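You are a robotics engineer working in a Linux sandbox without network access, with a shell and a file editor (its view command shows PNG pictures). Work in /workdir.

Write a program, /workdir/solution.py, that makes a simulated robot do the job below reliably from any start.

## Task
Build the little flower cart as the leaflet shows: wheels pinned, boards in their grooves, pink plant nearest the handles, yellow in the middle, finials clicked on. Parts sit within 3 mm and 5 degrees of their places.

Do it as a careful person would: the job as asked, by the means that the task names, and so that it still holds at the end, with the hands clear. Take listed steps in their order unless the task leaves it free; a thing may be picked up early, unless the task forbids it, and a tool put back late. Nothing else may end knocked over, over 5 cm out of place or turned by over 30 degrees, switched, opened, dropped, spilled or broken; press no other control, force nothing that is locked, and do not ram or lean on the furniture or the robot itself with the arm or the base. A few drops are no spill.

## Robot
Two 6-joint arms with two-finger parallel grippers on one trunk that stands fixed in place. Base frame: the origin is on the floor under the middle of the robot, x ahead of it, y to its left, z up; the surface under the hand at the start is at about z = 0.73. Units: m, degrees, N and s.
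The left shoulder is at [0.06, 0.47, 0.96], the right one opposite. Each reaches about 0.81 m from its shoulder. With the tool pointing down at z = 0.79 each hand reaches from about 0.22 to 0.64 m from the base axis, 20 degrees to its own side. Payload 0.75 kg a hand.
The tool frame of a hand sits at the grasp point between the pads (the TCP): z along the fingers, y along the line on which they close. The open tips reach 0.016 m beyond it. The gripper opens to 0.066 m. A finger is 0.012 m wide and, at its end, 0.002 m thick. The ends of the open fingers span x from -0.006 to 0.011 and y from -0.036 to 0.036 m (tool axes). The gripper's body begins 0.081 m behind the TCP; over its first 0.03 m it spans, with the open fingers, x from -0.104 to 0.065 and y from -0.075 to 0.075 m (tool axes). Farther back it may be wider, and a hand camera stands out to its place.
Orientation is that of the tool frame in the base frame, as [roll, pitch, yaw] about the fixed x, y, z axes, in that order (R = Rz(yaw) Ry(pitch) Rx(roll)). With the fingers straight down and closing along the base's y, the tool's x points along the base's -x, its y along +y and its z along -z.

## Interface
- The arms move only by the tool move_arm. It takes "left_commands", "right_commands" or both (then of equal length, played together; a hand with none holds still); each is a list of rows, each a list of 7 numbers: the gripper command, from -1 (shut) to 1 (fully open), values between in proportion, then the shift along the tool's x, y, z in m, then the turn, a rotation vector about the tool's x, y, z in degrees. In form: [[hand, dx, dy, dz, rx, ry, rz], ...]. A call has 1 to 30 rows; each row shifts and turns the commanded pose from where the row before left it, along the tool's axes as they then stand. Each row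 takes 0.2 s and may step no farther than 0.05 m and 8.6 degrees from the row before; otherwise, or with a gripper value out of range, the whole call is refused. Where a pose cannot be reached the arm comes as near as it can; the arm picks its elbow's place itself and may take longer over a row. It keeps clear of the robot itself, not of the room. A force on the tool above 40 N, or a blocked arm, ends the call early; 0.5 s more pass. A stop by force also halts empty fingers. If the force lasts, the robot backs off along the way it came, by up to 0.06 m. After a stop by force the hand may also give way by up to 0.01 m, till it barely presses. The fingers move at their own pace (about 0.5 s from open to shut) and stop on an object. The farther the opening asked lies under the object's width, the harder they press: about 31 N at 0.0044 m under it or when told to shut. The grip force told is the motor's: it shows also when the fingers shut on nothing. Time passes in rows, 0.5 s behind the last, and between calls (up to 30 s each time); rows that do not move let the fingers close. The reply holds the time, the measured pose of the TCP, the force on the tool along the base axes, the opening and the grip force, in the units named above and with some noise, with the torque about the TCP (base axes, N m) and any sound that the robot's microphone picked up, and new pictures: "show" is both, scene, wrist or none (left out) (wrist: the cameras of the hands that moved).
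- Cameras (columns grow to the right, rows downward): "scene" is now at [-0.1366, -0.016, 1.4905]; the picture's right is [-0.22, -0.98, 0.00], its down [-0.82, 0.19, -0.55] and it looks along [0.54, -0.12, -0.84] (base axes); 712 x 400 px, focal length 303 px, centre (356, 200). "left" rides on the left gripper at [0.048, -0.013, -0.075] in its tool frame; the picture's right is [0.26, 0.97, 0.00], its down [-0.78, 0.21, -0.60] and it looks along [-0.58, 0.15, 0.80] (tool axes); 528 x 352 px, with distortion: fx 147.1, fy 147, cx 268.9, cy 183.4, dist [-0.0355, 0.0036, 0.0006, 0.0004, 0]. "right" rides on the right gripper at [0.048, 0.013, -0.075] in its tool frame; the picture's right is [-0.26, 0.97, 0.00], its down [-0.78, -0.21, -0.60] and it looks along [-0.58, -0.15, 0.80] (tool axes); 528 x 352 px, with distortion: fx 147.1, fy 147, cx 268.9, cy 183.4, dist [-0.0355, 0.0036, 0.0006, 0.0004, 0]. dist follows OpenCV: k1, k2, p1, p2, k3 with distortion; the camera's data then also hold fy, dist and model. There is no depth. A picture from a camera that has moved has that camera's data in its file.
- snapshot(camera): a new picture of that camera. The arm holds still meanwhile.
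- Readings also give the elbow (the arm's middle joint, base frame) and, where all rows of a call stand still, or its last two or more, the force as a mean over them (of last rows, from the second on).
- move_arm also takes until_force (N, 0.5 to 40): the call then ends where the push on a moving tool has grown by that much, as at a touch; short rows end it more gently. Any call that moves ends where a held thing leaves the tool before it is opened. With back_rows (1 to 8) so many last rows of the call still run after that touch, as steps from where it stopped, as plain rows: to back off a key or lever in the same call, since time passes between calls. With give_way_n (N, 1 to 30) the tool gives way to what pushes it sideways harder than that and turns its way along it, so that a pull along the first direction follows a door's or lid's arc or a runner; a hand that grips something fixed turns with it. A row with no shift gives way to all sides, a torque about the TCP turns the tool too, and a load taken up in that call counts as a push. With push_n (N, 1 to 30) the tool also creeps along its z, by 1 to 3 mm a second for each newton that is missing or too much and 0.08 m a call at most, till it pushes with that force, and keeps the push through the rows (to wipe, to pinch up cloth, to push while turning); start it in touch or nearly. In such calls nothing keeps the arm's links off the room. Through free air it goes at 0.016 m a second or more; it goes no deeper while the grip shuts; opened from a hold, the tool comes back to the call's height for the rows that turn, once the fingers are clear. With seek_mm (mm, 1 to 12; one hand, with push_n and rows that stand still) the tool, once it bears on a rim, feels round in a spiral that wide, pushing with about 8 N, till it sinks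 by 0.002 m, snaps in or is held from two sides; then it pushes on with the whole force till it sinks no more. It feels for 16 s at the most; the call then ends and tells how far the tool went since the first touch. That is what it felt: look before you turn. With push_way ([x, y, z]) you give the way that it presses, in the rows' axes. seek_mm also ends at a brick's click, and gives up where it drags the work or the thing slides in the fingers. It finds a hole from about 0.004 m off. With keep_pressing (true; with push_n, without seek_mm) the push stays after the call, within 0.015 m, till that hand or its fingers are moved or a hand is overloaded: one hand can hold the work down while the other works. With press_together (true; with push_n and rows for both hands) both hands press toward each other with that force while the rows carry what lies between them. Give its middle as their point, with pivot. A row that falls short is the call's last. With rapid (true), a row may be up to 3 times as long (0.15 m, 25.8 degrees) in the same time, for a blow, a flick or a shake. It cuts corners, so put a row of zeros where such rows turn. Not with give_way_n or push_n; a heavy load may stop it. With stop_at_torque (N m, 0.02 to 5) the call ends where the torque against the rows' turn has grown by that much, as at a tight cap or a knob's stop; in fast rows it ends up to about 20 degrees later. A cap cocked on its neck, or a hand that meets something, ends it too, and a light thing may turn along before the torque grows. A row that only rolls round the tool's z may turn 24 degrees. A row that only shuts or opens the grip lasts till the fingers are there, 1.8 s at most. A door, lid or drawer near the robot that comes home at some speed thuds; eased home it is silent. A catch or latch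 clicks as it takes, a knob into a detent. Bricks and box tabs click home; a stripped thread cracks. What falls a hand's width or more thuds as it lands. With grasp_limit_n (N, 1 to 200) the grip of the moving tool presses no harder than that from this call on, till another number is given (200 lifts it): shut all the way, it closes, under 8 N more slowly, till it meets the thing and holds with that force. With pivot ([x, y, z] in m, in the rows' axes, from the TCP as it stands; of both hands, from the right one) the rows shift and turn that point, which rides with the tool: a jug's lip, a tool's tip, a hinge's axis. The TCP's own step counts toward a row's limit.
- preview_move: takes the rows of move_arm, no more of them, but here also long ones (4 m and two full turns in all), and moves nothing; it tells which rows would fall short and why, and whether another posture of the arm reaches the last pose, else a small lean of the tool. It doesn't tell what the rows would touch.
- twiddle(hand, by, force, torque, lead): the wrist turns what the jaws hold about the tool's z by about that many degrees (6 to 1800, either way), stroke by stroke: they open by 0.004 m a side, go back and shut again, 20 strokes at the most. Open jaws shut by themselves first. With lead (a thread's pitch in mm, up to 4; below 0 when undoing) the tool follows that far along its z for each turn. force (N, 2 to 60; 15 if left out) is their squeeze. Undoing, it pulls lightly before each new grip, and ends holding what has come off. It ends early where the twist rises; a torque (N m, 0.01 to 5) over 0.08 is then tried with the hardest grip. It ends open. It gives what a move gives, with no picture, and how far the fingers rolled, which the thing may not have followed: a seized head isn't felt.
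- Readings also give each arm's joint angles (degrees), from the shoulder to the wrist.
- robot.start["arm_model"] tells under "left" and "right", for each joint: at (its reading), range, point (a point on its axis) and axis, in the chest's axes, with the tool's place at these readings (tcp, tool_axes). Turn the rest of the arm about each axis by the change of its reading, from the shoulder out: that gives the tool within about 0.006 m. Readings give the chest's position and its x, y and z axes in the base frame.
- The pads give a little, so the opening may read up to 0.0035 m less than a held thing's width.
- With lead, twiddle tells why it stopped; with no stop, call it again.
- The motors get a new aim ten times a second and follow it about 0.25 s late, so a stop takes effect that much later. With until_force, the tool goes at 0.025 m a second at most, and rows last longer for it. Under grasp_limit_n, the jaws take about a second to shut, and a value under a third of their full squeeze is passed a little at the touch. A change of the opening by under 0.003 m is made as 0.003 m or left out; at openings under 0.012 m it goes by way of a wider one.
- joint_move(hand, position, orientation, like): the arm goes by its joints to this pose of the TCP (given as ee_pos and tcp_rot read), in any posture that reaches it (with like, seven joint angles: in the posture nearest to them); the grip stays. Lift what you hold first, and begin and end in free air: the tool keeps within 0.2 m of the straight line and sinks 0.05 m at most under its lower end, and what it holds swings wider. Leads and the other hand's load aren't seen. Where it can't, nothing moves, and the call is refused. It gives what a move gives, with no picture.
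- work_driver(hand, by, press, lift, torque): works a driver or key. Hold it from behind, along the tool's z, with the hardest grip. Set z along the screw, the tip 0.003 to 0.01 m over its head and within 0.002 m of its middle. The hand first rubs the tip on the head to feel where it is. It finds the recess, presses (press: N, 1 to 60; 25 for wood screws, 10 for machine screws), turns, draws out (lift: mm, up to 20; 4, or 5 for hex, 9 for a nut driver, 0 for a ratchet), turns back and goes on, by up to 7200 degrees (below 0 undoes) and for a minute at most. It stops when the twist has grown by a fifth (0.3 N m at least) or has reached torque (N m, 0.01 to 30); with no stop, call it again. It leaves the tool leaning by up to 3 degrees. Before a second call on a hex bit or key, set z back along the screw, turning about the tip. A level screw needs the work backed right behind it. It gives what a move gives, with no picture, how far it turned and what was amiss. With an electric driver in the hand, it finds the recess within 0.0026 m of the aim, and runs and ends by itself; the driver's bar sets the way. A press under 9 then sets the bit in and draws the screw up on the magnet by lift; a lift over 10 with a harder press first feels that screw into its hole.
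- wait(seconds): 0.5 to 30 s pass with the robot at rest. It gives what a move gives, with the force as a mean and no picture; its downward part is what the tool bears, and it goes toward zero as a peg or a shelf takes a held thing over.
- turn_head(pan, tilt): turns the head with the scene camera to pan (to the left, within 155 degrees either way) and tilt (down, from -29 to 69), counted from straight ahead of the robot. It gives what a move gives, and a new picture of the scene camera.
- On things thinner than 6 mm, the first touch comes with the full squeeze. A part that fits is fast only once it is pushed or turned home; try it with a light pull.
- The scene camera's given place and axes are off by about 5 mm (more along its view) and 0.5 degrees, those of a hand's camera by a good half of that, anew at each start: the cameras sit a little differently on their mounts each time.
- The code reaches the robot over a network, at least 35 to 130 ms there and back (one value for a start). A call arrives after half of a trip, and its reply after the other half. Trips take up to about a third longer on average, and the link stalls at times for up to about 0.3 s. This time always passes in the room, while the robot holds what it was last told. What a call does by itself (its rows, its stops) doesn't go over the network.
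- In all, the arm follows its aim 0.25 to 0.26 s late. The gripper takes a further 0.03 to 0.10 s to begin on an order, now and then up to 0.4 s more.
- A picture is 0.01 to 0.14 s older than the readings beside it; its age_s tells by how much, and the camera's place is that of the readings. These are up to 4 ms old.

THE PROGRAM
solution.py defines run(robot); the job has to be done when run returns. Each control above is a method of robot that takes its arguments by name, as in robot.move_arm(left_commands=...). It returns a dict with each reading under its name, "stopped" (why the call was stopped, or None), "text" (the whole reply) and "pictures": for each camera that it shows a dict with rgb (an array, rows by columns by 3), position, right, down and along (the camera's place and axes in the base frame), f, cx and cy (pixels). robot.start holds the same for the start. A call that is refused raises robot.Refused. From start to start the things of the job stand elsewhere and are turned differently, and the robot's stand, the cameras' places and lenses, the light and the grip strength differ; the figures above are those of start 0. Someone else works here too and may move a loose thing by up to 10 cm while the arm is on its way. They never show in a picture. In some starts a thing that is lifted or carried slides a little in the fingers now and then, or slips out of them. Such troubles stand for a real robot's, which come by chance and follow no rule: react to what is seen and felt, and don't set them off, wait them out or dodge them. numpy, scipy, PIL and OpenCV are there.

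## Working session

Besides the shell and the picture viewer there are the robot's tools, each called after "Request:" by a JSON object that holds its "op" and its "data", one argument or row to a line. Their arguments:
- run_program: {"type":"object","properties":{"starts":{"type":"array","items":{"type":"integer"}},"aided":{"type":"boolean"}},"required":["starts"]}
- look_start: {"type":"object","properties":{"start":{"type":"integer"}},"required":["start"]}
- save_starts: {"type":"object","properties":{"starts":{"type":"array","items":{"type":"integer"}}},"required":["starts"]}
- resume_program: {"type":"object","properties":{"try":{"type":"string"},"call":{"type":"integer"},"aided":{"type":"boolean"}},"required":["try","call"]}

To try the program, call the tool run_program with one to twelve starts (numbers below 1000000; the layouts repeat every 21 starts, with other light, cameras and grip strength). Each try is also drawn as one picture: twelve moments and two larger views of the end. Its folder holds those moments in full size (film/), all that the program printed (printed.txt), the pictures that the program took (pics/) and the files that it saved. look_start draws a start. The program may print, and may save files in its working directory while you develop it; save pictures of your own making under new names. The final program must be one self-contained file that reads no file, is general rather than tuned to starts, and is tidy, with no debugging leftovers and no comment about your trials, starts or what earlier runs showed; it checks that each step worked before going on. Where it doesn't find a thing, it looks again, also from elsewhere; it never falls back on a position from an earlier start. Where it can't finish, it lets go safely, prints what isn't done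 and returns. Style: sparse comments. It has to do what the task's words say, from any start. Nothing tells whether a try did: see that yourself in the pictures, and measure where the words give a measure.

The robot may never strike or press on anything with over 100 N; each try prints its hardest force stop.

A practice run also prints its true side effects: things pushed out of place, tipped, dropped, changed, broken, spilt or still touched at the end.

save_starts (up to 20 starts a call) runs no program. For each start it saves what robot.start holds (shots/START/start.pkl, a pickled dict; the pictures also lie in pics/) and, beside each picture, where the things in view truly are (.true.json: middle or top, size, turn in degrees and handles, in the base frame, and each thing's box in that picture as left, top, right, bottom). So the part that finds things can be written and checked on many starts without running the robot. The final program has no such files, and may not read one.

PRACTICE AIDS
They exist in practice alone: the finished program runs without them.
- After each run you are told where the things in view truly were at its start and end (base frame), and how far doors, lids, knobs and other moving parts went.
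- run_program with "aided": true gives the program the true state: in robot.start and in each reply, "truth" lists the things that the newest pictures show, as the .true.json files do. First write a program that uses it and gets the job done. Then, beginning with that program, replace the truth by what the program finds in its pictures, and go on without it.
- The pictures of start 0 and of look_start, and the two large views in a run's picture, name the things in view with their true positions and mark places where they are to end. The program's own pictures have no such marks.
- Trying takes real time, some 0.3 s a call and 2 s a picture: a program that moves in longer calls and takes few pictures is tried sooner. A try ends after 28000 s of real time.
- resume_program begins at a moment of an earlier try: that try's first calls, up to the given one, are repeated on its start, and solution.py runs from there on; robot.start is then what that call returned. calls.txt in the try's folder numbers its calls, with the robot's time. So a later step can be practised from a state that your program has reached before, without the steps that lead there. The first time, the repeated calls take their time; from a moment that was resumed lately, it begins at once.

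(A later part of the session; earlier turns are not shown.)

```bash
cd /workdir && cat dev/65_fit.py dev/50_arm.py; grep -n "snaps\|\.fast" dev/[0-9]*.py
```

```text
# ---------------------------------------------------------------- putting a part into its place

class Fitting:
    """Brings the part that an arm holds into its slot. Places are told as shifts of the part's tips from home."""

    def __init__(self, job, arm, slot, spin):
        self.job, self.arm, self.slot, self.part, self.cart = job, arm, slot, arm.load, job.cart
        self.base = job.canopy if slot.name == 'finial' else job.cart
        self.home = slot.T @ spin
        if self.base is not job.cart:
            self.home = pose((np.sign(self.base.T[0, 0] * slot.T[0, 3]) * 0.109, 0, 0.061), self.base.T[:3, :3].T) @ spin
        self.out, self.tips, self.cameras = slot.out, put(self.home, self.part.kind.tips), [arm]
        self.shifts = self.locate()

    def locate(self):
        return put(inv(self.base.pose()) @ self.part.pose(), self.part.kind.tips) - self.tips

    def across(self, shifts):
        return np.linalg.norm(shifts - (shifts @ self.out)[..., None] * self.out, axis=-1)

    def tool(self, shifts):
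        shifts, span, middle = np.broadcast_to(shifts, self.tips.shape), self.tips[-1] - self.tips[0], self.tips.mean(0)
        d = np.r_[shifts.mean(0), cross(span, shifts[-1] - shifts[0]) / max(span @ span, 1e-9)]
        return self.base.pose() @ nudged(pose(middle), d) @ pose(-middle) @ self.home @ inv(self.part.T)

    def doubt(self):
        T, spread, out = self.part.pose(), self.part.doubt(self.base), self.base.pose()[:3, :3] @ self.out
        tips = [(np.eye(3) - 0.6 * np.outer(out, out)) @ carried(T, pose(p))[:3] for p in put(T, self.part.kind.tips)]
        return np.sqrt(np.mean([np.trace(M @ spread @ M.T) for M in tips]))

    def watch(self):
        """Brings the free hand to where its camera tells most."""
        job, arm, other = self.job, self.arm, self.job.other(self.arm)
        tools = [self.tool(self.out * h) for h in (self.slot.depth, 0)] + [self.tool(0) @ pose((0, 0, -arm.grasp.back))]
        moving = [body for T in tools for body in arm.bodies(T)]
        target = put(self.base.pose(), self.tips.mean(0) + self.out * (self.slot.depth + 0.008))
        views = job.views(other, target, 0.1, 0.3, Room(other, more=moving), lambda ways: -2 * ways[:, 2])
        rated = [(job.foresee(other, q, (self.base, self.part), self.doubt) / 0.0001 + cost / 6, i)
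                 for i, (cost, q) in enumerate(views)]
        for rating, i in sorted(rated):
            helps = rating - views[i][0] / 6 < 0.85 * self.doubt() / 0.0001
            way = helps and job.route(other, views[i][1], moving, 60)
            if way:
                other.follow(way)
                self.cameras.append(other)
                return

    def measure(self, touched=False):
        """Looks at the part and the cart. A touch may have shifted or tipped the cart and turned the part in the fingers."""
        self.arm.check_hold()
        self.cart.loosen(sigmas((2.5, 2.5, 0.5), (1.5, 0.7, 1.2)) if touched else ON_TABLE / 20)
        if touched:
            self.part.loosen(sigmas((0.5, 0.05, 0.5), (0.5, 2, 0.5)), PAD)
        seen, group = False, self.job.group(self.cart)
        for arm in self.cameras:
            sight = self.job.sight(arm)
            seen |= bool(sight.fit(*group, doubting=[self.cart]))
            sight.fit(self.part, doubting=[self.part])
        self.shifts = self.locate()
        if touched:
            self.cart.level()
        if not seen and self.height() > self.slot.drop:
            self.cart.inspected = False
            raise Trouble('the cart is not where it was')

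    def gates(self):
        """For each stage of the way in: the tips' shifts at the first touch, and the tips that touch."""
        mouth = np.tile(self.out * self.slot.depth, (len(self.tips), 1))
        if 'board' not in self.slot.name:
            return [(mouth, np.ones(len(mouth), bool))]
        along, lead = unit(self.tips[1] - self.tips[0]), 0.008 * self.out
        return [(mouth + 0.001 * along + [0 * lead, lead], np.array([True, False])),
                (mouth - 0.0004 * along - [lead, 0 * lead], np.array([False, True]))]

    def entries(self, mouth, leading):
        """Taps the leading tips at the opening, farther and farther off the aim; yields whenever they go in."""
        arm, slot = self.arm, self.slot
        for attempt in range(24):
            aside = rz(137.5 * attempt)[:2, 0] * slot.play * 0.6 * np.sqrt(attempt % 12)
            goal = mouth + np.outer(leading, frame(self.out)[:, :2] @ aside)
            arm.glide(self.tool(goal + self.out * 0.004))
            if attempt % 4 == 3:
                self.part.unsettle()
            self.measure()
            for again in range(6):
                for height in (0.004, 0.0027, 0.0014)[again == 0:]:
                    arm.glide(self.tool(goal + self.out * height))
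                if self.across(self.locate() - goal)[leading].max() < max(slot.play / 2.5, 0.0003) * (1 + again / 4):
                    break
            for height in (-0.001, -0.004):
                arm.glide(self.tool(goal + self.out * height), free=False)
            self.measure(True)
            beyond = (self.shifts - mouth)[leading]
            if (beyond @ self.out).max() < -0.002 and self.across(beyond).max() < 0.004:
                yield
                self.part.unsettle()
        self.part.awry = True
        raise Trouble(f'the {slot.name} does not go in')

    def height(self):
        return (self.shifts @ self.out).max()

    def push_home(self):
        """Whether the part goes all the way in, or so far that it drops home when let go."""
        wheel, heights = self.slot.name == 'wheel', [np.inf, np.inf, self.height()]
        while heights[-1] > self.slot.slack:
            if len(heights) > 10 or heights[-3] - heights[-1] < 0.001 and not wheel:
                return heights[-1] < self.slot.drop
            self.arm.glide(self.tool(self.out * max(heights[-1] - 0.022, -0.0007 if wheel else 0.0004)), 0.005, False)
            self.measure(True)
            heights.append(self.height())
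        return True

    def seat(self):
        """Takes the part to be in its slot: a wheel stays where it is on the axle, the others drop home."""
        axial = (self.shifts @ self.out).mean() if self.slot.name == 'wheel' else 0
        self.part.set(self.base, shifted(self.home, self.out * axial), sigmas(0.6, min(0.003 / self.part.shape.radius ** 2, 2)))
        return self.part.T

    def proud(self):
        return (self.locate() @ self.out).max() > self.slot.slack + 0.0009

    def release(self):
        job, part, slot, seated = self.job, self.part, self.slot, self.seat()
        slot.part, slot.fast, part.last_seen = part, False, part.middle()
        job.let_go(self.arm)
        self.cart.loosen(ON_TABLE / 5)
        evidence = sum(job.look(arm, part).presence(part) for arm in self.cameras)
        job.park(job.other(self.arm))
        if (evidence < 0.15 or self.proud()) and not job.sits(part, self.base, seated):
            raise Trouble(f'the {slot.name} has not stayed in its place')
        if self.proud() and slot.redone < 2:
            slot.part, slot.redone = None, slot.redone + 1
            raise Trouble(f'the {slot.name} is not home')

    def run(self):
        self.part.loosen(sigmas((1, 0.05, 1), (0.3, 3, 0.3)), PAD)
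        self.cart.loosen(ON_TABLE / 5)
        for rider in self.job.group(self.cart)[1:]:
            rider.loosen(sigmas(0.3, 0.2))
        self.job.look(self.arm, self.part)
        if self.doubt() > self.slot.play / 2.5:
            self.watch()
        self.measure()
        try:
            *first, last = (self.entries(*gate) for gate in self.gates())
            for entries in first:
                next(entries)
            if not any(self.push_home() for _ in itertools.islice(last, 4)):
                self.part.awry = True
                raise Trouble(f'the {self.slot.name} sticks')
        except Trouble:
            with contextlib.suppress(Trouble):
                if self.arm.load:
                    self.arm.check_hold()
                    self.arm.glide(self.tool(self.out * (self.slot.depth + self.slot.clear)), 0.005, False)
            if not self.arm.load and self.height() < self.slot.depth:
                self.seat()
            raise
        self.release()


# ---------------------------------------------------------------- the arms

UPPER, FORE, HAND, KINK = np.hypot(0.3, 0.06), 0.3, 0.1997, np.arctan2(0.06, 0.3) / DEG
LOWEST, HIGHEST = np.array([[-150, -90, 27, -120, 14, -168], [150, 68.8, 165, 120, 118, 168]])
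LEEWAY = np.array([3, 1.3, 3, 3, 3, 3])
LEVER = np.array([9, 9, 6, 3.5, 3.5, 1.5]) * MM
SAG = np.array([0, 1.92, 1.5, 7.2, 4.4, 0])
PAD, WIDEST, SHUT, SQUEEZE = np.array([3.4, 0, 16]) * MM, 0.066, 0.001, 0.0045


class Trouble(Exception):
    """A step did not work out; it may be tried anew."""


class Missing(Trouble):
    """A search of the whole table has not turned up a part."""


class Halted(Trouble):
    """The robot ended a move early."""


def chain(shoulder, q):
    """Each joint's axis and place, and the tool's pose."""
    A = rz(q[0])
    elbow = shoulder + A @ ry(q[1] + KINK)[:, 2] * UPPER
    B = A @ ry(q[1] + q[2] - 90)
    wrist = elbow + B[:, 0] * FORE
    C = B @ rx(q[3]) @ ry(q[4])
    axes = np.array([EZ, A[:, 1], A[:, 1], B[:, 0], C[:, 1], C[:, 0]])
    return axes, np.array([shoulder, shoulder, elbow, wrist, wrist, wrist]), pose(wrist + C[:, 0] * HAND, C @ rx(q[5]) @ ry(90))


def solve(shoulder, T):
    """The joint angles for poses of the tool, with the wrist bent downward; NaN where it is too far."""
    x, y, z, p = np.moveaxis(T[..., :3, :], -1, 0)
    w = p - z * HAND - shoulder
    d = np.linalg.norm(w, axis=-1)
    d = np.where((d > 0.1) & (d < UPPER + FORE), d, np.nan)
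    lean = np.arccos(w[..., 2] / d) - np.arccos((UPPER ** 2 + d * d - FORE ** 2) / (2 * UPPER * d))
    bend = np.arccos((d * d - UPPER ** 2 - FORE ** 2) / (2 * UPPER * FORE))
    side = unit(cross(EZ, w))
    ahead = cross(side, EZ) * np.sin(lean + bend)[..., None] + EZ * np.cos(lean + bend)[..., None]
    zs, zu, za, ya, xa = ((a * b).sum(-1) for a, b in ((z, side), (z, cross(ahead, side)), (z, ahead), (y, ahead), (x, ahead)))
    return np.stack([np.arctan2(w[..., 1], w[..., 0]), lean - KINK * DEG, bend + KINK * DEG,
                     np.arctan2(zs, -zu), np.arccos(np.clip(za, -1, 1)), np.arctan2(ya, -xa)], -1) / DEG


def told_pose(reply, side):
    return pose(reply[side + '_ee_pos'], Rotation.from_euler('xyz', reply[side + '_tcp_rot'], degrees=True).as_matrix())


class Servo:
    """How far the joints stay behind their orders, from weight and friction; refined with every free move."""

    def __init__(self):
        self.k, self.P = np.zeros(13), np.diag([0.05] * 12 + [0.02]) ** 2

    def weigh(self, sigma):
        self.k[12] = self.P[12] = self.P[:, 12] = 0
        self.P[12, 12] = sigma ** 2

    def terms(self, q, way):
        axes, places, T = chain(np.zeros(3), q)
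        arm = -cross(axes, places[3] + 0.06 * T[:3, 2] - places)[:, 2]
        upper = 0.55 * np.hypot(*places[2, :2]) * np.sign(q[1] + KINK) * np.eye(6)[1]
        give = way * (0, 1.19, 0, 0, 0, 0) - SAG
        newton = -cross(axes, T[:3, 3] - places)[:, 2] * give / 13
        return give * (arm + upper) + way * (0.15, 0.13, 0.41, 0.14, 0.19, 0.2), np.c_[np.eye(6), np.diag(way), newton]

    def lag(self, q, way):
        usual, H = self.terms(q, way)
        return usual + H @ self.k

    def learn(self, q, way, lag):
        axes, places, T = chain(np.zeros(3), q)
        scatter = np.linalg.solve(np.c_[cross(axes, T[:3, 3] - places), axes].T, np.diag(sigmas(0.35, 0.15))) / DEG
        H, surprise = self.terms(q, way)[1], lag - self.lag(q, way)
        self.P[:6, :6] += np.eye(6) * 0.006 ** 2
        S = H @ self.P @ H.T + scatter @ scatter.T + np.diag(np.where(abs(way) < 1, 1, 0.03) ** 2)
        K = np.linalg.solve(S, H @ self.P).T
        if surprise @ np.linalg.solve(S, surprise) < 40:
            self.k, self.P = self.k + K @ surprise, self.P - K @ S @ K.T


class Arm:
    """An arm whose true posture is its reading plus estimated offsets."""

    DRIFT = sigmas(1.0, 0.3)

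    def __init__(self, world, robot, side):
        self.world, self.robot, self.side = world, robot, side
        s = 1 if side == 'left' else -1
        self.signs = np.array([-s, 1, 1, -s, 1, -s])
        self.shoulder = np.array([0.06, s * 0.47, 0.96])
        self.offsets, self.drift = np.zeros(6), np.zeros(6)
        self.k_offsets, self.k_drift = world.allot(np.array([1.0, 1.0, 1.2, 3, 3, 3]) * DEG), world.allot(self.DRIFT)
        axes = [[s * 0.2566, -0.7755, -0.5769], [0.9665, s * 0.2049, s * 0.1544], [0, -0.5972, 0.8021]]
        self.mount = pose((0.048, -s * 0.013, -0.075), Rotation.from_matrix(axes).as_matrix())
        self.camera = Thing(world, side, None, self, self.mount, sigmas(2.5, 0.4))
        self.palm = Thing(world, 'palm', PALM, self, pose())
        self.fingers = [Thing(world, 'finger', shape, self, pose()) for shape in FINGERS]
        self.load = self.grasp = self.q = self.command = None
        self.grip, self.mishaps, self.view = 1.0, 0, View(robot.start['pictures'][side])
        self.servo, self.way = Servo(), np.zeros(6)
        self.read(robot.start)
        world.arms.append(self)

    def read(self, reply):
        self.gap = reply[self.side + '_finger_gap']
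        for s, finger in zip((-1, 1), self.fingers):
            finger.T = pose((0, s * self.gap / 2, 0))
        self.stands_at(told_pose(reply, self.side), np.delete(reply[self.side + '_joint angles'], 2) * self.signs)

    def stands_at(self, T, roughly=None):
        q = solve(self.shoulder, T)
        if roughly is not None and not abs(q - roughly).max() < 5:
            q = roughly
        kept = 1 if self.q is None else np.exp(-np.linalg.norm((q - self.q) * LEVER) / 0.4)
        P, k = self.world.P, self.k_drift
        P[k] *= kept
        P[:, k] *= kept
        P[k, k] += np.diag(self.DRIFT ** 2) * (1 - kept ** 2)
        self.q, self.drift, self.known = q, self.drift * kept, None

    def amend(self, d):
        self.offsets = self.offsets + d[self.k_offsets] / DEG
        self.drift, self.known = self.drift + d[self.k_drift], None

    def unsettle(self):
        for k, sigma in ((self.k_offsets, np.array([0.3, 0.3, 0.3, 1, 1, 1]) * DEG), (self.k_drift, self.DRIFT * 1.5)):
            self.world.P[k, k] += np.diag(sigma ** 2)
        self.camera.loosen(sigmas(0.5, 0.1))

    def posture(self):
        return self.q + self.offsets

    def tool(self, posture):
        return nudged(chain(self.shoulder, posture)[2], self.drift)

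    def pose(self):
        if self.known is None:
            self.known = self.tool(self.posture())
        return self.known

    def jacobian(self):
        axes, places, T = chain(self.shoulder, self.posture())
        J = np.zeros((6, World.SIZE))
        J[:, self.k_offsets] = np.c_[cross(axes, T[:3, 3] - places), axes].T
        J[:, self.k_drift] = np.eye(6)
        return J

    def postures(self, tools):
        """The postures for true poses of the tool."""
        T = tools.copy()
        T[..., :3, :3], T[..., :3, 3] = turn(-self.drift[3:]) @ T[..., :3, :3], T[..., :3, 3] - self.drift[:3]
        return solve(self.shoulder, T)

    def reach(self, T):
        q = self.postures(T)
        return q if ((q > LOWEST - 5) & (q - self.offsets < HIGHEST + LEEWAY)).all() else None

    def strain(self, tools):
        """How awkward poses of the tool are; infinite if out of reach."""
        q = self.postures(tools)
        over = np.maximum(LOWEST + (10, 10, 16, 50, 22, 25) - q, q - HIGHEST + (10, 12, 10, 50, 15, 25))
        cost = np.maximum(0, over) ** 2 @ (0.01, 0.01, 0.004, 0.0004, 0.003, 0.002) + (q[..., 5] / 200) ** 2
        return np.where(((q > LOWEST) & (q - self.offsets < HIGHEST)).all(-1), cost + 3 * (1 + tools[..., 2, 2]), np.inf)

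    def links(self, posture):
        _, places, _ = chain(self.shoulder, posture)
        return [(LINK, pose(a, frame(b - a))) for a, b in (places[1:3], places[2:4])]

    def bodies(self, T):
        """The hand and the links with the tool at T."""
        posture = self.reach(T)
        return [(t.shape, T @ t.T) for t in (self.palm, *self.fingers)] + ([] if posture is None else self.links(posture))

    def beads(self):
        return hand_beads(self.gap, self.load and (self.load.shape, self.load.T))

    def call(self, control, **arguments):
        try:
            reply = getattr(self.robot, control)(**arguments)
        except self.robot.Refused as refusal:
            self.world.berth = min(self.world.berth + 0.005, 0.04)
            raise Trouble(f'{self.side} arm: {refusal}')
        for arm in self.world.arms:
            arm.read(reply)
        self.world.snaps += 'snap' in reply['text'].partition('heard:')[2].partition('\n')[0]
        if reply['stopped']:
            self.command = None
            raise Halted(f'{self.side} arm: {reply["stopped"]}')
        return reply

    def rows(self, rows):
        return self.call('move_arm', **{self.side + '_commands': rows})

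    def order(self, command):
        T = chain(self.shoulder, command)[2]
        self.call('joint_move', hand=self.side, position=T[:3, 3].tolist(), like=np.insert(command * self.signs, 2, 0).tolist(),
                  orientation=Rotation.from_matrix(T[:3, :3]).as_euler('xyz', degrees=True).tolist())
        self.command = command

    def relax(self):
        """Orders the arm to where it is, so that it neither presses nor creeps."""
        self.way = np.zeros(6)
        self.order(self.q + self.servo.lag(self.q, self.way))

    def step(self, posture, free=True):
        """A short move to a true posture. Friction is taken up first in the joints that turn back."""
        target = posture - self.offsets
        way = np.clip((target - self.q) * LEVER / 0.0003, -1, 1)
        if (abs(way - self.way) * (0, 1, 0.5, 0, 0, 0)).max() > 0.8:
            self.order(self.q + self.servo.lag(self.q, way * (0, 0.75, 0.5, 0, 0, 0)))
        self.way = way
        self.order(target + self.servo.lag(target, way))
        if free:
            self.servo.learn(target, way, self.command - self.q)

    def follow(self, postures):
        """A long move through true postures, one a row."""
        if self.command is None:
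            self.command = self.q
            self.relax()
        targets, rows = np.array(postures) - self.offsets, []
        ways = np.clip(np.diff([self.q, *targets], axis=0) * LEVER / 0.0003, -1, 1)
        A = chain(self.shoulder, self.command)[2]
        for target, way in zip([self.q, *targets[:-1]], [ways[0], *ways[:-1]]):
            d = offset(A, chain(self.shoulder, target + self.servo.lag(target, way))[2])
            n = int(max(np.linalg.norm(d[:3]) / 0.048, np.linalg.norm(d[3:]) / DEG / 8.3)) + 1
            steps = [inv(nudged(A, d * i / n)) @ nudged(A, d * (i + 1) / n) for i in range(n)]
            rows += [[self.grip, *step[:3, 3].tolist(), *(rotvec(step) / DEG).tolist()] for step in steps]
            A, self.way = nudged(A, d), way
        for i in range(0, len(rows), 30):
            self.rows(rows[i:i + 30])
        self.step(postures[-1])

    def glide(self, T, stride=0.012, free=True):
        """Goes straight to a true pose of the tool, in steps."""
        A = self.pose()
        d = offset(A, T)
        n = int(max(np.linalg.norm(d[:3]), 0.15 * np.linalg.norm(d[3:])) / stride) + 1
        postures = [self.reach(nudged(A, d * (i + 1) / n)) for i in range(n)]
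        if any(q is None for q in postures):
            raise Trouble(f'the {self.side} arm cannot reach so far')
        for q in postures:
            self.step(q, free)

    def press(self, posture, newtons):
        """Bears straight down on what the fingers touch in this posture."""
        axes, places, T = chain(self.shoulder, posture)
        target, give = posture - self.offsets, -cross(axes, T[:3, 3] - places)[:, 2] * SAG / 13 * newtons
        self.way = np.clip(give * LEVER / 0.0003, -1, 1)
        self.order(target + self.servo.lag(target, self.way) + give)

    def miss(self, T, points):
        """How far points on the tool are from where they would be at the pose T."""
        return put(T, points) - put(self.pose(), points)

    def check_hold(self):
        part = self.load
        if self.gap < SHUT:
            self.load, part.awry = None, True
            part.lose()
            self.servo.weigh(0.02)
            raise Trouble(f'the {part.name} slipped out')
        if self.gap < self.grasp.width - SQUEEZE:
            part.awry = True
            raise Trouble(f'the {part.name} has slid in the fingers')

    def jaws(self, gap):
        self.grip = float(np.clip(2 * gap / WIDEST - 1, -1, 1))
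        self.rows([[self.grip, 0, 0, 0, 0, 0, 0]])

    def open_wide(self):
        if self.grip < 1 and not self.load:
            self.jaws(WIDEST)
dev/40_world.py:26:        self.strangers, self.snaps, self.berth = [], 0, 0.015
dev/50_arm.py:192:        self.world.snaps += 'snap' in reply['text'].partition('heard:')[2].partition('\n')[0]
dev/55_plan.py:240:        self.part, self.fast, self.redone = None, False, 0
dev/60_eyes.py:93:        view = View(self.robot.snapshot(camera=camera.name)['pictures'][camera.name])
dev/65_fit.py:127:        slot.part, slot.fast, part.last_seen = part, False, part.middle()
dev/70_job.py:372:            snaps = self.world.snaps
dev/70_job.py:379:                slot.fast |= self.world.snaps > snaps
dev/70_job.py:380:                if slot.fast:
dev/70_job.py:390:        if not all(slot.fast for slot in slots):
dev/70_job.py:427:        if not all(slot.fast for slot in self.slots[-2:]):
```

```bash
cd /workdir && cat dev/40_world.py dev/60_eyes.py; ls; ls tries 2>/dev/null | tail -5
```

```text
# ---------------------------------------------------------------- what is known of the places (a Kalman filter)

def sigmas(mm, deg):
    """Six standard deviations from one or three for the shift and one or three for the turn."""
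    return np.r_[np.broadcast_to(mm, 3) * MM, np.broadcast_to(deg, 3) * DEG]


def carried(A, B):
    """How a nudge of pose A shows in a pose B that rides on it."""
    M = np.eye(6)
    M[:3, 3:] = -skew(B[:3, 3] - A[:3, 3])
    return M


def both(R):
    return np.kron(np.eye(2), R[:3, :3])


class World:
    SIZE = 6 * 40

    def __init__(self):
        self.P, self.used, self.things, self.arms = np.zeros((self.SIZE, self.SIZE)), 0, [], []
        self.strangers, self.snaps, self.berth = [], 0, 0.015

    def allot(self, sigma):
        k = slice(self.used, self.used + 6)
        self.used += 6
        self.reset(k, np.diag(sigma ** 2))
        return k

    def reset(self, k, spread):
        self.P[k], self.P[:, k] = 0, 0
        self.P[k, k] = spread

    def correct(self, J, noise, y, after):
        """Takes in that J @ state, blurred by noise, turned out as y with covariance `after`."""
        S = J @ self.P @ J.T + noise + 1e-12 * np.eye(len(y))
        K = np.linalg.solve(S, J @ self.P).T
        self.P -= K @ (S - after) @ K.T
        self.P = (self.P + self.P.T) / 2
        for node in self.arms + self.things:
            node.amend(K @ y)

    def solids(self):
        return [t for t in self.things if t.shape and t.found()]

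    def bodies(self, without=()):
        return [(t.shape, t.pose()) for t in self.solids() if t not in without] + self.links()

    def links(self, without=None):
        return [body for arm in self.arms if arm is not without for body in arm.links(arm.posture())]


class Thing:
    """Something whose pose T on its parent (or in the room) is estimated; T is None while it is not found."""

    def __init__(self, world, name, shape=None, parent=None, T=None, sigma=np.zeros(6)):
        self.world, self.name, self.shape, self.parent, self.T = world, name, shape, parent, T
        self.k, self.gain = world.allot(sigma), 1.0
        world.things.append(self)

    def pose(self):
        return self.parent.pose() @ self.T if self.parent else self.T

    def found(self):
        return self.T is not None and (not isinstance(self.parent, Thing) or self.parent.found())

    def jacobian(self):
        J, A = np.zeros((6, World.SIZE)), np.eye(4)
        if self.parent:
            A = self.parent.pose()
            J = carried(A, A @ self.T) @ self.parent.jacobian()
        J[:, self.k] += both(A)
        return J

    def amend(self, d):
        if self.T is not None:
            self.T = nudged(self.T, d[self.k])

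    def set(self, parent, T, sigma, about=None):
        self.parent, self.T = parent, T
        self.world.reset(self.k, 0)
        self.loosen(sigma, about)

    def loosen(self, sigma, about=None):
        """Adds doubt, in the parent's axes; the turns are about its own origin or another point."""
        M = np.eye(6) if about is None else carried(pose(about), self.T)
        self.world.P[self.k, self.k] += M @ np.diag(sigma ** 2) @ M.T

    def distance(self, point):
        return self.shape.distance(put(inv(self.pose()), point[None]))[0]

    def rides_on(self, other):
        return self is other or self.parent is other or isinstance(self.parent, Thing) and self.parent.rides_on(other)

    def doubt(self, other):
        """Covariance of this pose as seen from another thing, in the room's axes."""
        J = self.jacobian() - carried(other.pose(), self.pose()) @ other.jacobian()
        return J @ self.world.P @ J.T


# ---------------------------------------------------------------- finding and watching the parts

ON_TABLE = sigmas((10, 10, 0.1), (0.05, 0.05, 5))
RACKED = {'wheel rack': [(name, (x, y, z), R) for y in (-30, 30) for name, x, z, R in
                         (('wheel', -45, 52, rx(90)), ('pole', 65, 6, UPRIGHT), ('linch pin', 15, 27, UPRIGHT))],
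          'board rack': [(name, (0, y, 25), UPRIGHT) for name, y in (('side board', -50), ('side board', 0), ('tail board', 50))]}


class Part(Thing):
    """A part of the kit. It is awry once it has fallen or slid, and may then lie or hang anyhow."""

    def __init__(self, world, name):
        self.kind, self.inspected, self.awry, self.last_seen = KINDS[name], False, False, None
        self.shunned = []
        super().__init__(world, name, self.kind.shape)

    def middle(self):
        return put(self.pose(), self.shape.centre)

    def held(self):
        return isinstance(self.parent, Arm)

    def lose(self):
        self.last_seen = self.middle() if self.found() else self.last_seen
        self.parent, self.T, self.inspected = None, None, False

    def unsettle(self):
        if self.held():
            self.loosen(sigmas((3, 0.2, 3), (1, 9, 1)), PAD)
        elif self.awry and not self.parent:
            self.loosen(sigmas(4, 6), self.middle())
        else:
            self.loosen(sigmas(1, min(0.1 / self.shape.radius, 2.5)) if self.parent else ON_TABLE / 2.5)

    def level(self):
        """Takes it as standing flat on the table again."""
        d = np.r_[0, 0, TABLE - self.T[2, 3], cross(self.T[:3, 2], EZ)]
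        self.set(None, nudged(self.T, d), ON_TABLE / 10)


class Eyes:
    def __init__(self, robot):
        self.robot, self.world = robot, World()
        world = self.world
        self.arms = [Arm(world, robot, side) for side in ('left', 'right')]
        self.head = Thing(world, 'scene')
        Thing(world, 'plinth', PLINTH, T=pose((0, 0, TABLE)))
        self.leaflet = Thing(world, 'leaflet', LEAFLET)
        self.racks = [Part(world, name) for name in RACKED]
        self.parts = [Part(world, name) for name in ('canopy', 'chassis', *(c + ' plant' for c in PLANTS), 'finial', 'finial')]
        (self.canopy, self.cart), self.slots = self.parts[:2], leaflet_steps()
        self.surveyed, self.chance = False, np.random.default_rng(0)
        for rack in self.racks:
            for name, place, R in RACKED[rack.name]:
                self.parts.append(Part(world, name))
                self.parts[-1].set(rack, pose(np.multiply(place, MM), R), sigmas((0.7, 0.7, 0.3), 1))

    def other(self, arm):
        return self.arms[arm is self.arms[0]]

    def loose(self):
        return [p for p in self.racks + self.parts if p.parent is None]

    def group(self, part):
        """A part with the larger things that ride on it."""
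        return [part] + [p for p in self.parts if p is not part and p.rides_on(part) and p.shape.radius > 0.03]

    def route(self, arm, posture, more=(), effort=1500):
        return None if posture is None else Room(arm, more=more).route(posture, arm.beads(), effort)

    def go(self, arm, posture, more=()):
        way = self.route(arm, posture, more)
        if way is None:
            raise Trouble(f'no free way for the {arm.side} arm')
        arm.follow(way)

    def park(self, arm, more=()):
        posture = arm.reach(pose(arm.shoulder * (1, 1.17, 1) + (0.24, 0, 0.09), ry(180)))
        if abs(posture - arm.posture()).max() > 5:
            self.go(arm, posture, more)
        arm.open_wide()

    def park_both(self, more=()):
        for arm in sorted(self.arms, key=lambda arm: arm.load is not None):
            self.park(arm, more)

    def sight(self, arm=None):
        camera = arm.camera if arm else self.head
        if arm:
            arm.call('wait', seconds=0.5)
        view = View(self.robot.snapshot(camera=camera.name)['pictures'][camera.name])
        if camera.T is None:
            camera.set(None, view.told, sigmas(5, 0.5))
        return Sight(self.world, camera, view)

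    def look(self, arm, *parts):
        """A picture from a hand. The fingers and the larger things in it set the camera's place right."""
        sight = self.sight(arm)
        if not arm.load:
            sight.fit(*arm.fingers)
        marks = [p for p in self.racks + self.parts
                 if p.found() and p.shape.radius > 0.03 and not any(map(p.rides_on, self.arms))]
        marks = marks and list(itertools.compress(marks, sight.trace(*marks).edges.seen > 6))
        if marks:
            sight.fit(*marks, doubting=[arm, *marks])
        for part in self.loose():
            if part in sight.amiss and part.shape.radius > 0.03:
                place = part.middle()
                self.find_anew(part, sight)
                if np.linalg.norm(part.middle() - place) > 0.025 or sight.presence(part) < -0.2:
                    sight.moved.append(part)
        for part in parts:
            if part not in sight.found:
                sight.fit(part, doubting=[part])
        return sight

    def places(self, part, sight, near=None, room=0.002, least=0):
        """Where a picture may show a part, clear of other things, as (quality, middle, [(pose, doubt), ...]).

        What is awry may lie on or against another thing.
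        """
        others, points = [p for p in self.racks + self.parts if p.found() and p is not part], skin(part.shape, 0.008, 0)[:, :3]
        riders, places = [(p.shape, p.T) for p in self.parts if p.parent is part], []
        supports = [(p, height) for p, height in zip((*self.racks, self.cart), (0.027, 0.018, 0.06)) if part.awry and p in others]
        rests, close = [rest for rest in part.kind.rests if part.awry or rest.cost < FALLEN], sight.camera is not self.head
        apart = 0.05 if close and part is self.canopy else 0.012  # its stripes repeat
        for quality, T, rest in Search(sight).find([(part.shape, pose())] + riders, rests, near, least, supports):
            middle = put(T, part.shape.centre)
            if all(p.distance(middle) > (room if p.name != part.name else 0.004 if p.inspected and close else 0.01)
                   for p in others if p.name == part.name or not part.awry):
                gap = gaps([(p.shape, p.pose()) for p in others], put(T, points), 0).min() if part.awry else 1
                if gap < -0.01 or gap > 0.012 and rest.cost == PROPPED:
                    continue
                if all(np.linalg.norm(place[1] - middle) > apart for place in places):
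                    places.append((quality, middle, []))
                best, _, rivals = min(places, key=lambda place: np.linalg.norm(place[1] - middle))
                if not rivals or quality > best - 0.25 and close:
                    rivals.append((T, ON_TABLE + (gap < 0.012) * sigmas((0, 0, 8), (12, 12, 0))))
        return places

    def choose(self, part, sight, rivals):
        """Sets a part at that one of some (pose, doubt) which the edges bear out best; the first has an advantage."""
        def place(T, sigma):
            self.world.P = kept.copy()
            part.set(None, T, sigma)
            if part.shape.radius < 0.05:
                part.loosen(sigmas(0, (0, 0, 15)))
                sight.assume(part, 0.06)
            return sight.trace(*self.group(part))

        if part in (self.cart, *self.racks):
            rivals = [(T @ pose(R=R), sigma) for T, sigma in rivals for R in HALF]
        kept = self.world.P
        first, *scores = [place(*rival).run(1000).score if rivals[1:] else 0 for rival in rivals]
        place(*rivals[np.argmax([1.08 * first + 0.7, *scores])])

    def find(self, part, sight, near=None):
        """Searches a picture for a part on the table.

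        A small one needs more evidence if it lies beside something like it, or if its edges fade in the shade.
        """
        part.lose()
        close, small = sight.camera is not self.head, part.shape.radius < 0.03
        for quality, _, rivals in self.places(part, sight, near, 0.002 if close else 0.01)[:3]:
            self.choose(part, sight, rivals[:6])
            fits = bool(sight.fit(part))
            hidden, alike = sight.around(part) if small else (0, 0)
            least = (0.25 if fits else 0.7 if small else np.inf) if close else (0.14 if fits else 0.25)
            if alike < 0.35 and sight.presence(part) + quality > max(least, alike >= 0.1):
                part.inspected = close and fits and hidden < 0.2
                self.world.strangers = [s for s in self.world.strangers if s.distance(part.middle()[None])[0] > 0.005]
                return True
        part.T = None
        return False

    def find_anew(self, part, sight):
        """Searches for a thing that seems to have shifted; it keeps its place unless another is found."""
        T = part.T
        if not self.find(part, sight):
            part.set(None, T, ON_TABLE / 2)

    def glance(self):
        """Checks from the head that the loose things are where they were, and searches for the others."""
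        sight = self.sight()
        for part in self.loose():
            if part.found():
                presence, fit = sight.presence(part), sight.trace(*self.group(part)).run(300)
                if presence < -0.1 or fit.seen > 40 and fit.match < 0.45 and presence < 0.4:
                    part.lose()
                elif fit.seen > 40 and fit.match < 0.3:
                    self.find_anew(part, sight)
        for part in self.loose():
            if not part.found():
                self.find(part, sight)
        return sight

    def overview(self):
        self.park_both()
        sight = self.glance()
        self.world.strangers = Search(sight).strangers()
        return sight

    def views(self, arm, target, near, far, room, cost):
        """Postures with a free view of a point: the best for each of eight sides."""
        tools, ways, distance = viewpoints(arm, target, near, far)
        cost = cost(ways) + arm.strain(tools) * 0.4 + distance / 0.03
        k = np.flatnonzero(cost < np.inf)
        if not len(k):
            return []
        points = np.einsum('nij,mj->nmi', tools[k, :3], np.c_[OUTPOSTS, np.ones(len(OUTPOSTS))]).reshape(-1, 3)
        gap = np.minimum(gaps(room.bodies, points, 0), points[:, 2] - TABLE).reshape(len(k), -1).min(1)
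        k = k[gap > 0.022]
        sides, balls, found = np.arctan2(ways[k, 1], ways[k, 0]) // (np.pi / 4), hand_beads(WIDEST), []
        for side in np.unique(sides):
            for i in sorted(k[sides == side], key=cost.take)[:25]:
                free = cast(room.bodies, target - ways[i] * distance[i], ways[i:i + 1])[0][0] > distance[i] - 0.03
                if free and room.clearance([arm.postures(tools[i])], balls) > 0.015:
                    found.append((cost[i], arm.postures(tools[i])))
                    break
        return sorted(found, key=lambda view: view[0])

    def peer(self, point, arms=None, near=0.14, side=np.zeros(3)):
        """A look at a point from above, or rather from one side, with the hand that gets there best; None if none does."""
        views = [(cost, i, posture) for i, arm in enumerate(self.arms) if arm in (arms or self.arms) and not arm.load
                 for cost, posture in self.views(arm, point, near, 0.3, Room(arm, alone=True),
                                                 lambda ways: 6 * ways @ (EZ + side))]
        for _, i, posture in sorted(views, key=lambda view: view[0])[:3]:
            self.park(self.arms[1 - i])
            way = self.route(self.arms[i], posture)
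            if way:
                self.arms[i].follow(way)
                self.arms[i].open_wide()
                return self.look(self.arms[i])
        return None

    def foresee(self, arm, posture, things, measure):
        """What a measure of doubt would come to after a picture of the things from this posture."""
        world, kept = self.world, (arm.q, arm.drift, self.world.P.copy(), None)
        arm.stands_at(chain(arm.shoulder, posture - arm.offsets)[2])
        for thing in things:
            Sight(world, arm.camera, arm.view).assume(thing)
        doubt = measure()
        arm.q, arm.drift, world.P, arm.known = kept
        return doubt

    def find_leaflet(self, sight):
        """It leans at the far side of the table. If it is not made out, it counts among the strangers."""
        self.leaflet.T, foot = None, Shape([box(WHITE, (0, 3), (-210, 210), (0, 60))])
        for _, T, _ in Search(sight).find([(foot, pose()), (LEAFLET, pose())], [Rest(UPRIGHT, 1)]):
            if T[0, 3] > 0.68:
                self.leaflet.set(None, T, sigmas((15, 25, 0.1), (0.05, 2, 2)))
                sight.fit(self.leaflet)
                break

    def survey(self):
        self.park_both([(Shape([box(UNKNOWN, (200, 900), (-600, 600), (730, 900))]), pose())])
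        self.robot.turn_head(pan=0, tilt=42)
        self.find_leaflet(self.overview())
        evidence = collections.Counter()
        for arm, rack in zip(self.arms, self.racks[::-1]):
            for thing, near in ((self.cart, 0.24), (rack, 0.2), (rack, 0.14)):
                sight = thing.found() and self.peer(thing.middle(), [arm], near)
                if sight:
                    self.shows(thing, sight, thing.middle())
                for part in self.racks + self.parts if sight else ():
                    if part.found() and (part in sight.found or part.parent in sight.found):
                        evidence[part] += sight.presence(part)
        for part, seen in evidence.items():
            part.inspected = seen > 0.3 and part.found()
            if part.parent and seen < -0.25:
                part.lose()
        for part in self.loose():
            with contextlib.suppress(Missing):
                if not part.found():
                    self.inspect(part)
        self.surveyed = True

    def sits(self, part, holder, T, least=0.05):
        """Whether close looks show a part at T on a rack or on the cart."""
        part.set(holder, T, sigmas(1, 1.5))
        evidence = 0
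        for side in (0 * EX, 0.7 * EY, -0.7 * EY):
            sight = self.peer(part.middle(), side=side)
            if sight:
                if part not in sight.found and part.shape.radius > 0.03:
                    sight.fit(part, doubting=[part])
                belied = part in sight.amiss and part not in sight.found
                evidence += min(sight.presence(part), -0.15 if belied else 1)
            if abs(evidence) > 0.3:
                break
        part.inspected = evidence > least
        if not part.inspected:
            part.parent = part.T = None
        return part.inspected

    def shows(self, part, sight, place):
        """Whether a close picture shows a part on the table near a place."""
        if part not in sight.found or sight.presence(part) < 0.3:
            return self.find(part, sight, place)
        if part in (self.cart, *self.racks):
            self.choose(part, sight, [(part.T, ON_TABLE / 4)])
            sight.fit(*self.group(part))
        part.inspected = True
        return True

    def aslant(self, slope):
        return slope * rz(self.chance.uniform(0, 360))[:, 0]

    def borne_out(self, part, sight):
        """Whether a part that is awry, and may be propped up anyhow, looks right from another side too."""
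        for _ in range(3 * (part.awry and part.shape.radius > 0.03)):
            place = part.middle()
            side = rz(110) @ unit((sight.eye() - place) * (1, 1, 0))
            sight = self.peer(place, near=0.13 + part.shape.radius * 0.6, side=0.7 * side)
            if not sight or (part in sight.found or sight.fit(part, doubting=[part])) and sight.presence(part) > 0.35:
                break
            if not self.find(part, sight, place):
                return False
        return True

    def lies(self, part, place):
        """Whether close looks show a part on the table near a place."""
        for slope in (0.1, 0.5):
            sight = self.peer(place, near=0.13 + part.shape.radius * 0.6, side=self.aslant(slope))
            if sight and self.shows(part, sight, place) and part.inspected:
                return self.borne_out(part, sight)
        part.inspected = bool(sight) and part.found()
        return part.inspected

    def stowed(self, part):
        """Whether a missing part is in a free place of its rack, or in its slot if it was last seen there."""
        places = [(rack, pose(np.multiply(place, MM), R))
                  for rack in self.racks for name, place, R in RACKED[rack.name] if name == part.name]
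        if self.cart.found() and part.last_seen is not None:
            places += [(self.cart, slot.T) for slot in self.slots if slot.name == part.name
                       and np.linalg.norm(put(self.cart.pose(), slot.T[:3, 3]) - part.last_seen) < 0.03 + part.shape.radius]
        for holder, T in places:
            self.inspect(holder)
            taken = any(p.found() and p.name == part.name and np.linalg.norm((p.pose() - holder.pose() @ T)[:3, 3]) < 0.015
                        for p in self.parts)
            if not taken and self.sits(part, holder, T):
                return True
        return False

    def inspect(self, part):
        """Makes sure of a part from close by; searches for it if it is not there."""
        if part.held():
            return
        if part.parent:
            self.inspect(part.parent)
        if part.found() and (part.inspected or
                             (self.sits(part, part.parent, part.T) if part.parent else self.lies(part, part.middle()))):
            return
        hint = part.last_seen
        for attempt in range(2):
            sight = self.overview()
            if part.found() and self.lies(part, part.middle()):
                return
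            part.lose()
            part.last_seen = hint
            if not attempt and hint is not None and self.stowed(part):
                return
        leads = [middle[:2] for _, middle, _ in self.places(part, sight, room=-0.003, least=-0.15)]
        places = lattice((0.3, 0.48, 0.66), (-0.2, -0.4, 0, 0.2, 0.4, 0.56))
        if hint is not None:
            leads, places = [hint[:2], *leads], sorted(places, key=lambda place: np.linalg.norm(place - hint[:2]))
        for place in [*leads[:5], *places]:
            sight = self.peer(np.r_[place, TABLE + 0.01], near=0.18, side=self.aslant(0.25))
            if sight and self.find(part, sight):
                if self.borne_out(part, sight) if part.inspected else self.lies(part, part.middle()):
                    return
            part.lose()
        part.last_seen = hint
        if not self.stowed(part):
            raise Missing(f'the {part.name} is not to be seen')
dev
dev_backup_029
dev_backup_031
dev_backup_034
dev_backup_036
dev_backup_039
dev_backup_040
dev_backup_044
dev_backup_047
layouts.txt
o0528.jpg
o0532.jpg
o0546.jpg
o0555.jpg
o0560.jpg
o0564.jpg
o1334.jpg
o1367.jpg
o1390.jpg
o1396.jpg
o1402.jpg
pics
runs
shots
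solution.py
solution_run040.py
solution_run044.py
start0
```

```bash
cd /workdir && ls runs | tail -15; ls runs/047_start112 | head; grep -h -i "heard" runs/04[047]_*/log.txt runs/04[047]_*/calls.txt 2>/dev/null | sed -E 's/.*heard/heard/I' | sort | uniq -c | sort -rn | head -20; cat dev/wrap.py | head -70
```

```text
045_start108
045_start109
046_start109
047_start111
047_start112
047_start113
047_start114
047_start115
047_start116
047_start117
047_start118
047_start119
047_start120
047_start121
047_start122
calls.txt
ck00.pkl
ck01.pkl
ck02.pkl
ck03.pkl
ck04.pkl
ck05.pkl
ck06.pkl
ck07.pkl
ck08.pkl
     24 heard: snap']

# ======================================================================== development only
import pickle, time, os, sys, traceback, glob
from PIL import Image
import warnings; warnings.simplefilter('ignore')
class Spy:
    Refused = Exception
    def __init__(s, robot, n=0): s.robot, s.n, s.start, s.t, s.Refused, s.truth = robot, n, robot.start, 0, robot.Refused, {}
    def __getattr__(s, name):
        if name.startswith('__'): raise AttributeError(name)
        def call(**k):
            r = getattr(s.robot, name)(**k); s.n += 1; s.t = r.get('time', s.t)
            if name == 'snapshot' and r.get('truth'): spot(r['truth'])
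            if r.get('stopped'): note('STOP', r['stopped'])
            snd = [l for l in r.get('text', '').split('\n') if 'sound' in l.lower() or 'heard' in l.lower() or 'microphone' in l.lower()]
            if snd: note('SOUND', snd)
            return r
        return call
    def __getstate__(s): return {'n': s.n}
TRUTH = []; KNOWN = {}; JOB = [None]
def spot(truth):
    TRUTH.append((SPY.n, truth))
    for t in truth:
        if 'centre' not in t: continue
        c = np.array(t['centre']); old = KNOWN.setdefault(t['name'], [])
        if any(np.linalg.norm(c - o) < 0.006 for o in old): continue
        held = JOB[0] and any(a.load and np.linalg.norm(a.load.middle() - c) < 0.03 for a in JOB[0].arms)
        placed = JOB[0] and any(p.found() and np.linalg.norm(p.middle() - c) < 0.015 for p in JOB[0].parts + JOB[0].racks)
        if old and not held and not placed: note('TRUTH', t['name'], mm(c), t.get('yaw'))
        old.append(c)
SPY = None; T0 = time.process_time()
def note(*a): print('#%d %.0fs' % (SPY.n, SPY.t), *a, file=LOGF, flush=True)
def show(T): return '[%.1f %.1f %.1f | %.1f %.1f %.1f]' % (*T[:3, 3] * 1000, *Rotation.from_matrix(T[:3, :3]).as_euler('xyz', degrees=True))
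def mm(v): return np.array2string(np.asarray(v) * 1000, precision=1, suppress_small=True, separator=',').replace(' ', '').replace('\n', '')
def traced(cls, name, after):
    f = getattr(cls, name)
    @functools.wraps(f)
    def g(self, *a, **k):
        r = f(self, *a, **k); after(r, self, *a, **k); return r
    setattr(cls, name, g)
def before(cls, name, pre):
    f = getattr(cls, name)
    @functools.wraps(f)
    def g(self, *a, **k):
        pre(self, *a, **k); return f(self, *a, **k)
    setattr(cls, name, g)
CUR = {'sight': None}
def angle(a, b): return np.arccos(np.clip(unit(a) @ unit(b), -1, 1)) / DEG
before(Arm, 'read', lambda a, r: setattr(a, 'reply', r))
def flush():
    s = CUR['sight']; CUR['sight'] = None
    if s is None: return
    print('  @%d %s:' % (s.n, s.camera.name), ' '.join(s.lines), file=LOGF, flush=True)
    sc = 2; im = cv2.resize(s.view.rgb.clip(0, 255).astype(np.uint8), None, fx=sc, fy=sc, interpolation=cv2.INTER_CUBIC)
    for uv, nn, res in s.Es:
        for k, (p, n) in enumerate(zip(uv, nn)):
            t = np.array([n[1], -n[0]]) * 0.5; a = ((p + 0.5 - t) * sc - 0.5) * 16; b = ((p + 0.5 + t) * sc - 0.5) * 16
            col = (0, 255, 255) if res is None else ((0, 255, 0) if abs(res[k]) < 0.5 else (255, 255, 0) if abs(res[k]) < 1.0 else (255, 0, 255))
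            cv2.line(im, tuple(int(x) for x in a), tuple(int(x) for x in b), col, 1, cv2.LINE_AA, 4)
    Image.fromarray(im[::-1, ::-1] if s.camera.name != 'scene' else im).save('o%04d.jpg' % s.n, quality=88)
def new_sight(r, self, arm=None):
    flush(); r.n, r.lines, r.Es = SPY.n, [], []; CUR['sight'] = r
    if SAVE_STATES: pickle.dump(pack(self), open('s%04d.pkl' % SPY.n, 'wb'))
FITS = []
traced(Fit, 'run', lambda r, f, *a: FITS.append(f))
before(Sight, 'fit', lambda s, *a, **k: FITS.clear())
def on_fit(found, s, *things, doubting=()):
    if not FITS or not hasattr(s, 'lines'): return
    f = FITS[-1]
    if len(FITS) > 1:
```

```bash
cd /workdir && for d in runs/047_*; do echo $d; grep -B3 "SOUND" $d/log.txt | cut -c1-170; done 2>/dev/null | head -120; grep -l "SOUND" runs/*/log.txt | wc -l; grep -h "SOUND" runs/*/log.txt | sed -E 's/.*SOUND//' | sort | uniq -c
```

```text
runs/047_start111
#1466 1912s press l 12 [-0.,0.2,0.2] [1.3, -3.0, 14.0] 13.1
#1468 1914s press l 15 [-0.3,0.2,0.4] [-1.2, 1.1, 13.1] 13.3
#1470 1916s press l 18 [-0.1,0.2,0.5] [1.6, -2.0, 16.8] 13.3
#1471 1917s SOUND ['heard: snap']
--
#1478 1923s press r 12 [-0.5,-0.3,0.9] [4.9, 5.9, 16.8] 13.3
#1480 1925s press r 15 [0.3,-0.1,0.9] [-2.2, -1.8, 14.0] 13.6
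#1482 1927s press r 18 [0.4,-0.1,1.] [2.6, 2.5, 17.6] 13.6
#1483 1928s SOUND ['heard: snap']
runs/047_start112
#1528 1989s RELEASED finial [[-0.1,-0.,2.1]] [109.1 0.3 61.5 | 0.1 -0.1 30.0]
#1528 1989s STEP 17 cpu 196
  @1533 left: f0.98 wheelR 0.96/105~2.0 boardR 0.92/138~1.2 canopy 0.99/603~1.6 chassi 0.75/14~1.5 wheel 0.78/12~1.5 ; finial 0.88/22~0.4 ;
#1542 2013s SOUND ['heard: snap']
--
#1575 2044s press r 9 [-0.8,0.4,1.] [0.9, 2.1, 10.1] 13.3
#1577 2046s press r 12 [-1.,0.5,1.2] [2.7, 2.4, 13.1] 13.3
#1579 2048s press r 15 [-0.5,0.9,1.4] [-3.7, -3.4, 13.0] 13.3
#1581 2050s SOUND ['heard: snap']
runs/047_start113
#1585 2104s press l 9 [0.3,0.4,0.5] [1.5, -2.4, 12.0] 13.3
#1587 2106s press l 12 [-0.,-0.3,0.6] [-1.2, 1.5, 11.4] 13.4
#1589 2108s press l 15 [0.1,-0.4,0.7] [1.1, -2.0, 15.7] 13.4
#1591 2111s SOUND ['heard: snap']
#1591 2111s press l 18 [0.1,-0.4,1.7] [1.0, -1.1, 15.8] 13.5
#1593 2113s SOUND ['heard: snap']
runs/047_start114
#1793 2525s press l 9 [-0.5,0.2,-0.] [-0.1, 0.4, 10.7] 13.2
#1795 2527s press l 12 [-0.8,0.5,0.5] [4.8, -4.8, 16.4] 13.5
#1797 2529s press l 15 [0.2,-0.1,0.4] [-2.1, 1.0, 13.3] 13.5
#1799 2531s SOUND ['heard: snap']
#1799 2531s press l 18 [0.2,-0.,1.5] [1.8, -3.4, 15.9] 13.5
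#1801 2533s press r 3 [0.3,0.1,-0.2] [-2.4, -3.1, 3.9] 13.2
#1803 2535s press r 6 [0.3,0.1,-0.1] [1.3, 0.0, 8.2] 13.2
#1805 2538s SOUND ['heard: snap']
runs/047_start115
#1543 2011s press l 12 [-0.5,0.3,0.9] [5.3, -5.9, 16.6] 13.6
#1545 2012s press l 15 [-0.3,0.,1.] [-1.2, 2.1, 14.3] 13.6
#1547 2014s press l 18 [-0.2,0.,1.] [1.6, -1.4, 17.8] 13.6
#1548 2016s SOUND ['heard: snap']
--
#1553 2020s press r 9 [-0.6,-0.4,0.7] [1.2, 0.7, 10.1] 13.4
#1555 2022s press r 12 [-0.6,-0.3,0.8] [3.8, 6.1, 16.1] 13.4
#1557 2024s press r 15 [-0.4,0.2,0.7] [1.2, 1.4, 15.1] 13.6
#1559 2026s SOUND ['heard: snap']
runs/047_start116
#1581 1988s press l 6 [-0.7,0.3,0.6] [5.2, -6.3, 13.1] 13.3
#1583 1989s press l 9 [0.6,-0.9,0.3] [-0.4, -0.3, 9.9] 13.3
#1585 1991s press l 12 [-0.4,-0.3,0.5] [-2.4, 1.4, 10.4] 13.3
#1587 1993s SOUND ['heard: snap']
--
#1593 1998s press r 9 [-0.4,0.2,0.5] [-1.1, -1.0, 9.6] 13.3
#1595 2000s press r 12 [-0.3,0.3,0.6] [1.2, 1.7, 13.0] 13.
#1597 2002s press r 15 [-0.,0.7,0.8] [-2.4, -1.6, 14.0] 13.3
#1599 2004s SOUND ['heard: snap']
runs/047_start117
#1405 1807s press l 9 [0.2,0.2,0.2] [2.0, -2.3, 11.9] 13.2
#1407 1809s press l 12 [-0.3,0.6,0.3] [5.1, -5.9, 16.5] 13.3
#1409 1811s press l 15 [0.5,-0.1,0.2] [-0.7, 2.1, 13.2] 13.4
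#1411 1812s SOUND ['heard: snap']
--
#1417 1818s press r 9 [-0.2,0.5,0.1] [-1.5, -1.6, 8.6] 13.2
#1419 1820s press r 12 [-0.1,0.5,0.2] [0.9, 1.5, 12.1] 13.2
#1421 1822s press r 15 [-0.3,0.6,0.6] [-1.7, -2.7, 13.0] 13.4
#1423 1824s SOUND ['heard: snap']
runs/047_start118
#1578 2014s press l 6 [-0.4,0.4,-0.1] [3.3, -4.3, 12.7] 13.2
#1580 2016s press l 9 [-0.,0.1,0.1] [-0.1, -1.2, 11.7] 13.2
#1582 2018s press l 12 [-0.,0.,0.1] [0.9, -1.3, 12.6] 13.2
#1584 2020s SOUND ['heard: snap']
--
#1590 2025s press r 9 [-0.5,-0.1,0.4] [-0.7, -0.1, 10.5] 13.4
#1592 2027s press r 12 [-0.,0.7,0.6] [-2.6, -4.1, 9.7] 13.6
#1594 2029s press r 15 [-0.5,0.4,0.7] [2.1, 1.3, 15.1] 13.6
#1596 2031s SOUND ['heard: snap']
runs/047_start119
#1814 2406s press l 9 [-0.4,0.5,0.4] [-0.4, 1.5, 10.3] 13.3
#1816 2408s press l 12 [-0.4,0.7,0.6] [4.3, -5.1, 16.3] 13.3
#1818 2410s press l 15 [0.,0.1,0.7] [-1.7, 2.6, 12.6] 13.3
#1820 2412s SOUND ['heard: snap']
#1820 2412s press l 18 [0.,0.2,1.5] [1.0, -0.6, 15.8] 13.3
#1822 2414s SOUND ['heard: snap']
runs/047_start120
#1584 2059s press l 9 [-0.2,-0.2,0.7] [-1.9, 3.4, 8.9] 13.2
#1586 2061s press l 12 [-0.2,-0.2,0.7] [1.1, -1.5, 12.6] 13.2
#1588 2063s press l 15 [-0.4,-0.,0.7] [0.3, 0.0, 14.3] 13.2
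#1590 2065s SOUND ['heard: snap']
--
#1596 2070s press r 9 [0.,0.2,0.4] [-1.5, -0.8, 9.3] 13.2
#1598 2072s press r 12 [-0.3,-0.3,0.6] [5.6, 6.3, 16.4] 13.4
#1600 2074s press r 15 [0.5,0.6,0.8] [-1.2, -1.2, 13.4] 13.4
#1602 2076s SOUND ['heard: snap']
runs/047_start121
#1475 1924s press l 12 [-0.4,0.1,0.] [4.1, -3.6, 15.1] 13.5
#1477 1926s press l 15 [-0.2,-0.,0.2] [-2.2, 1.9, 13.8] 13.5
#1479 1928s press l 18 [-0.3,-0.2,0.2] [1.7, -2.1, 15.8] 13.5
#1480 1929s SOUND ['heard: snap']
--
#1485 1934s press r 9 [0.2,0.4,0.7] [-3.7, -3.3, 8.7] 13.3
#1487 1935s press r 12 [-0.1,-0.1,0.7] [2.0, 3.3, 15.1] 13.5
#1489 1937s press r 15 [-0.4,0.1,0.9] [2.7, 2.5, 15.9] 13.5
#1491 1939s SOUND ['heard: snap']
runs/047_start122
#1421 1913s press l 9 [-0.3,-0.2,0.2] [2.8, -2.6, 12.3] 13.3
#1423 1915s press l 12 [-0.4,0.,0.3] [4.4, -4.3, 15.0] 13.3
#1425 1917s press l 15 [-0.1,-0.1,0.5] [-1.0, 2.8, 14.0] 13.6
#1427 1919s SOUND ['heard: snap']
--
#1433 1925s press r 9 [-0.6,-0.3,0.3] [2.0, 2.2, 11.8] 13.3
#1435 1927s press r 12 [-0.6,0.1,0.4] [-1.6, -2.2, 11.2] 13.3
#1437 1929s press r 15 [-0.1,0.3,0.5] [-2.1, -2.2, 13.5] 13.6
#1439 1931s SOUND ['heard: snap']
85
    149  ['heard: snap']
     23  ['heard: thud']
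      2  ['heard: thud, thud']
```

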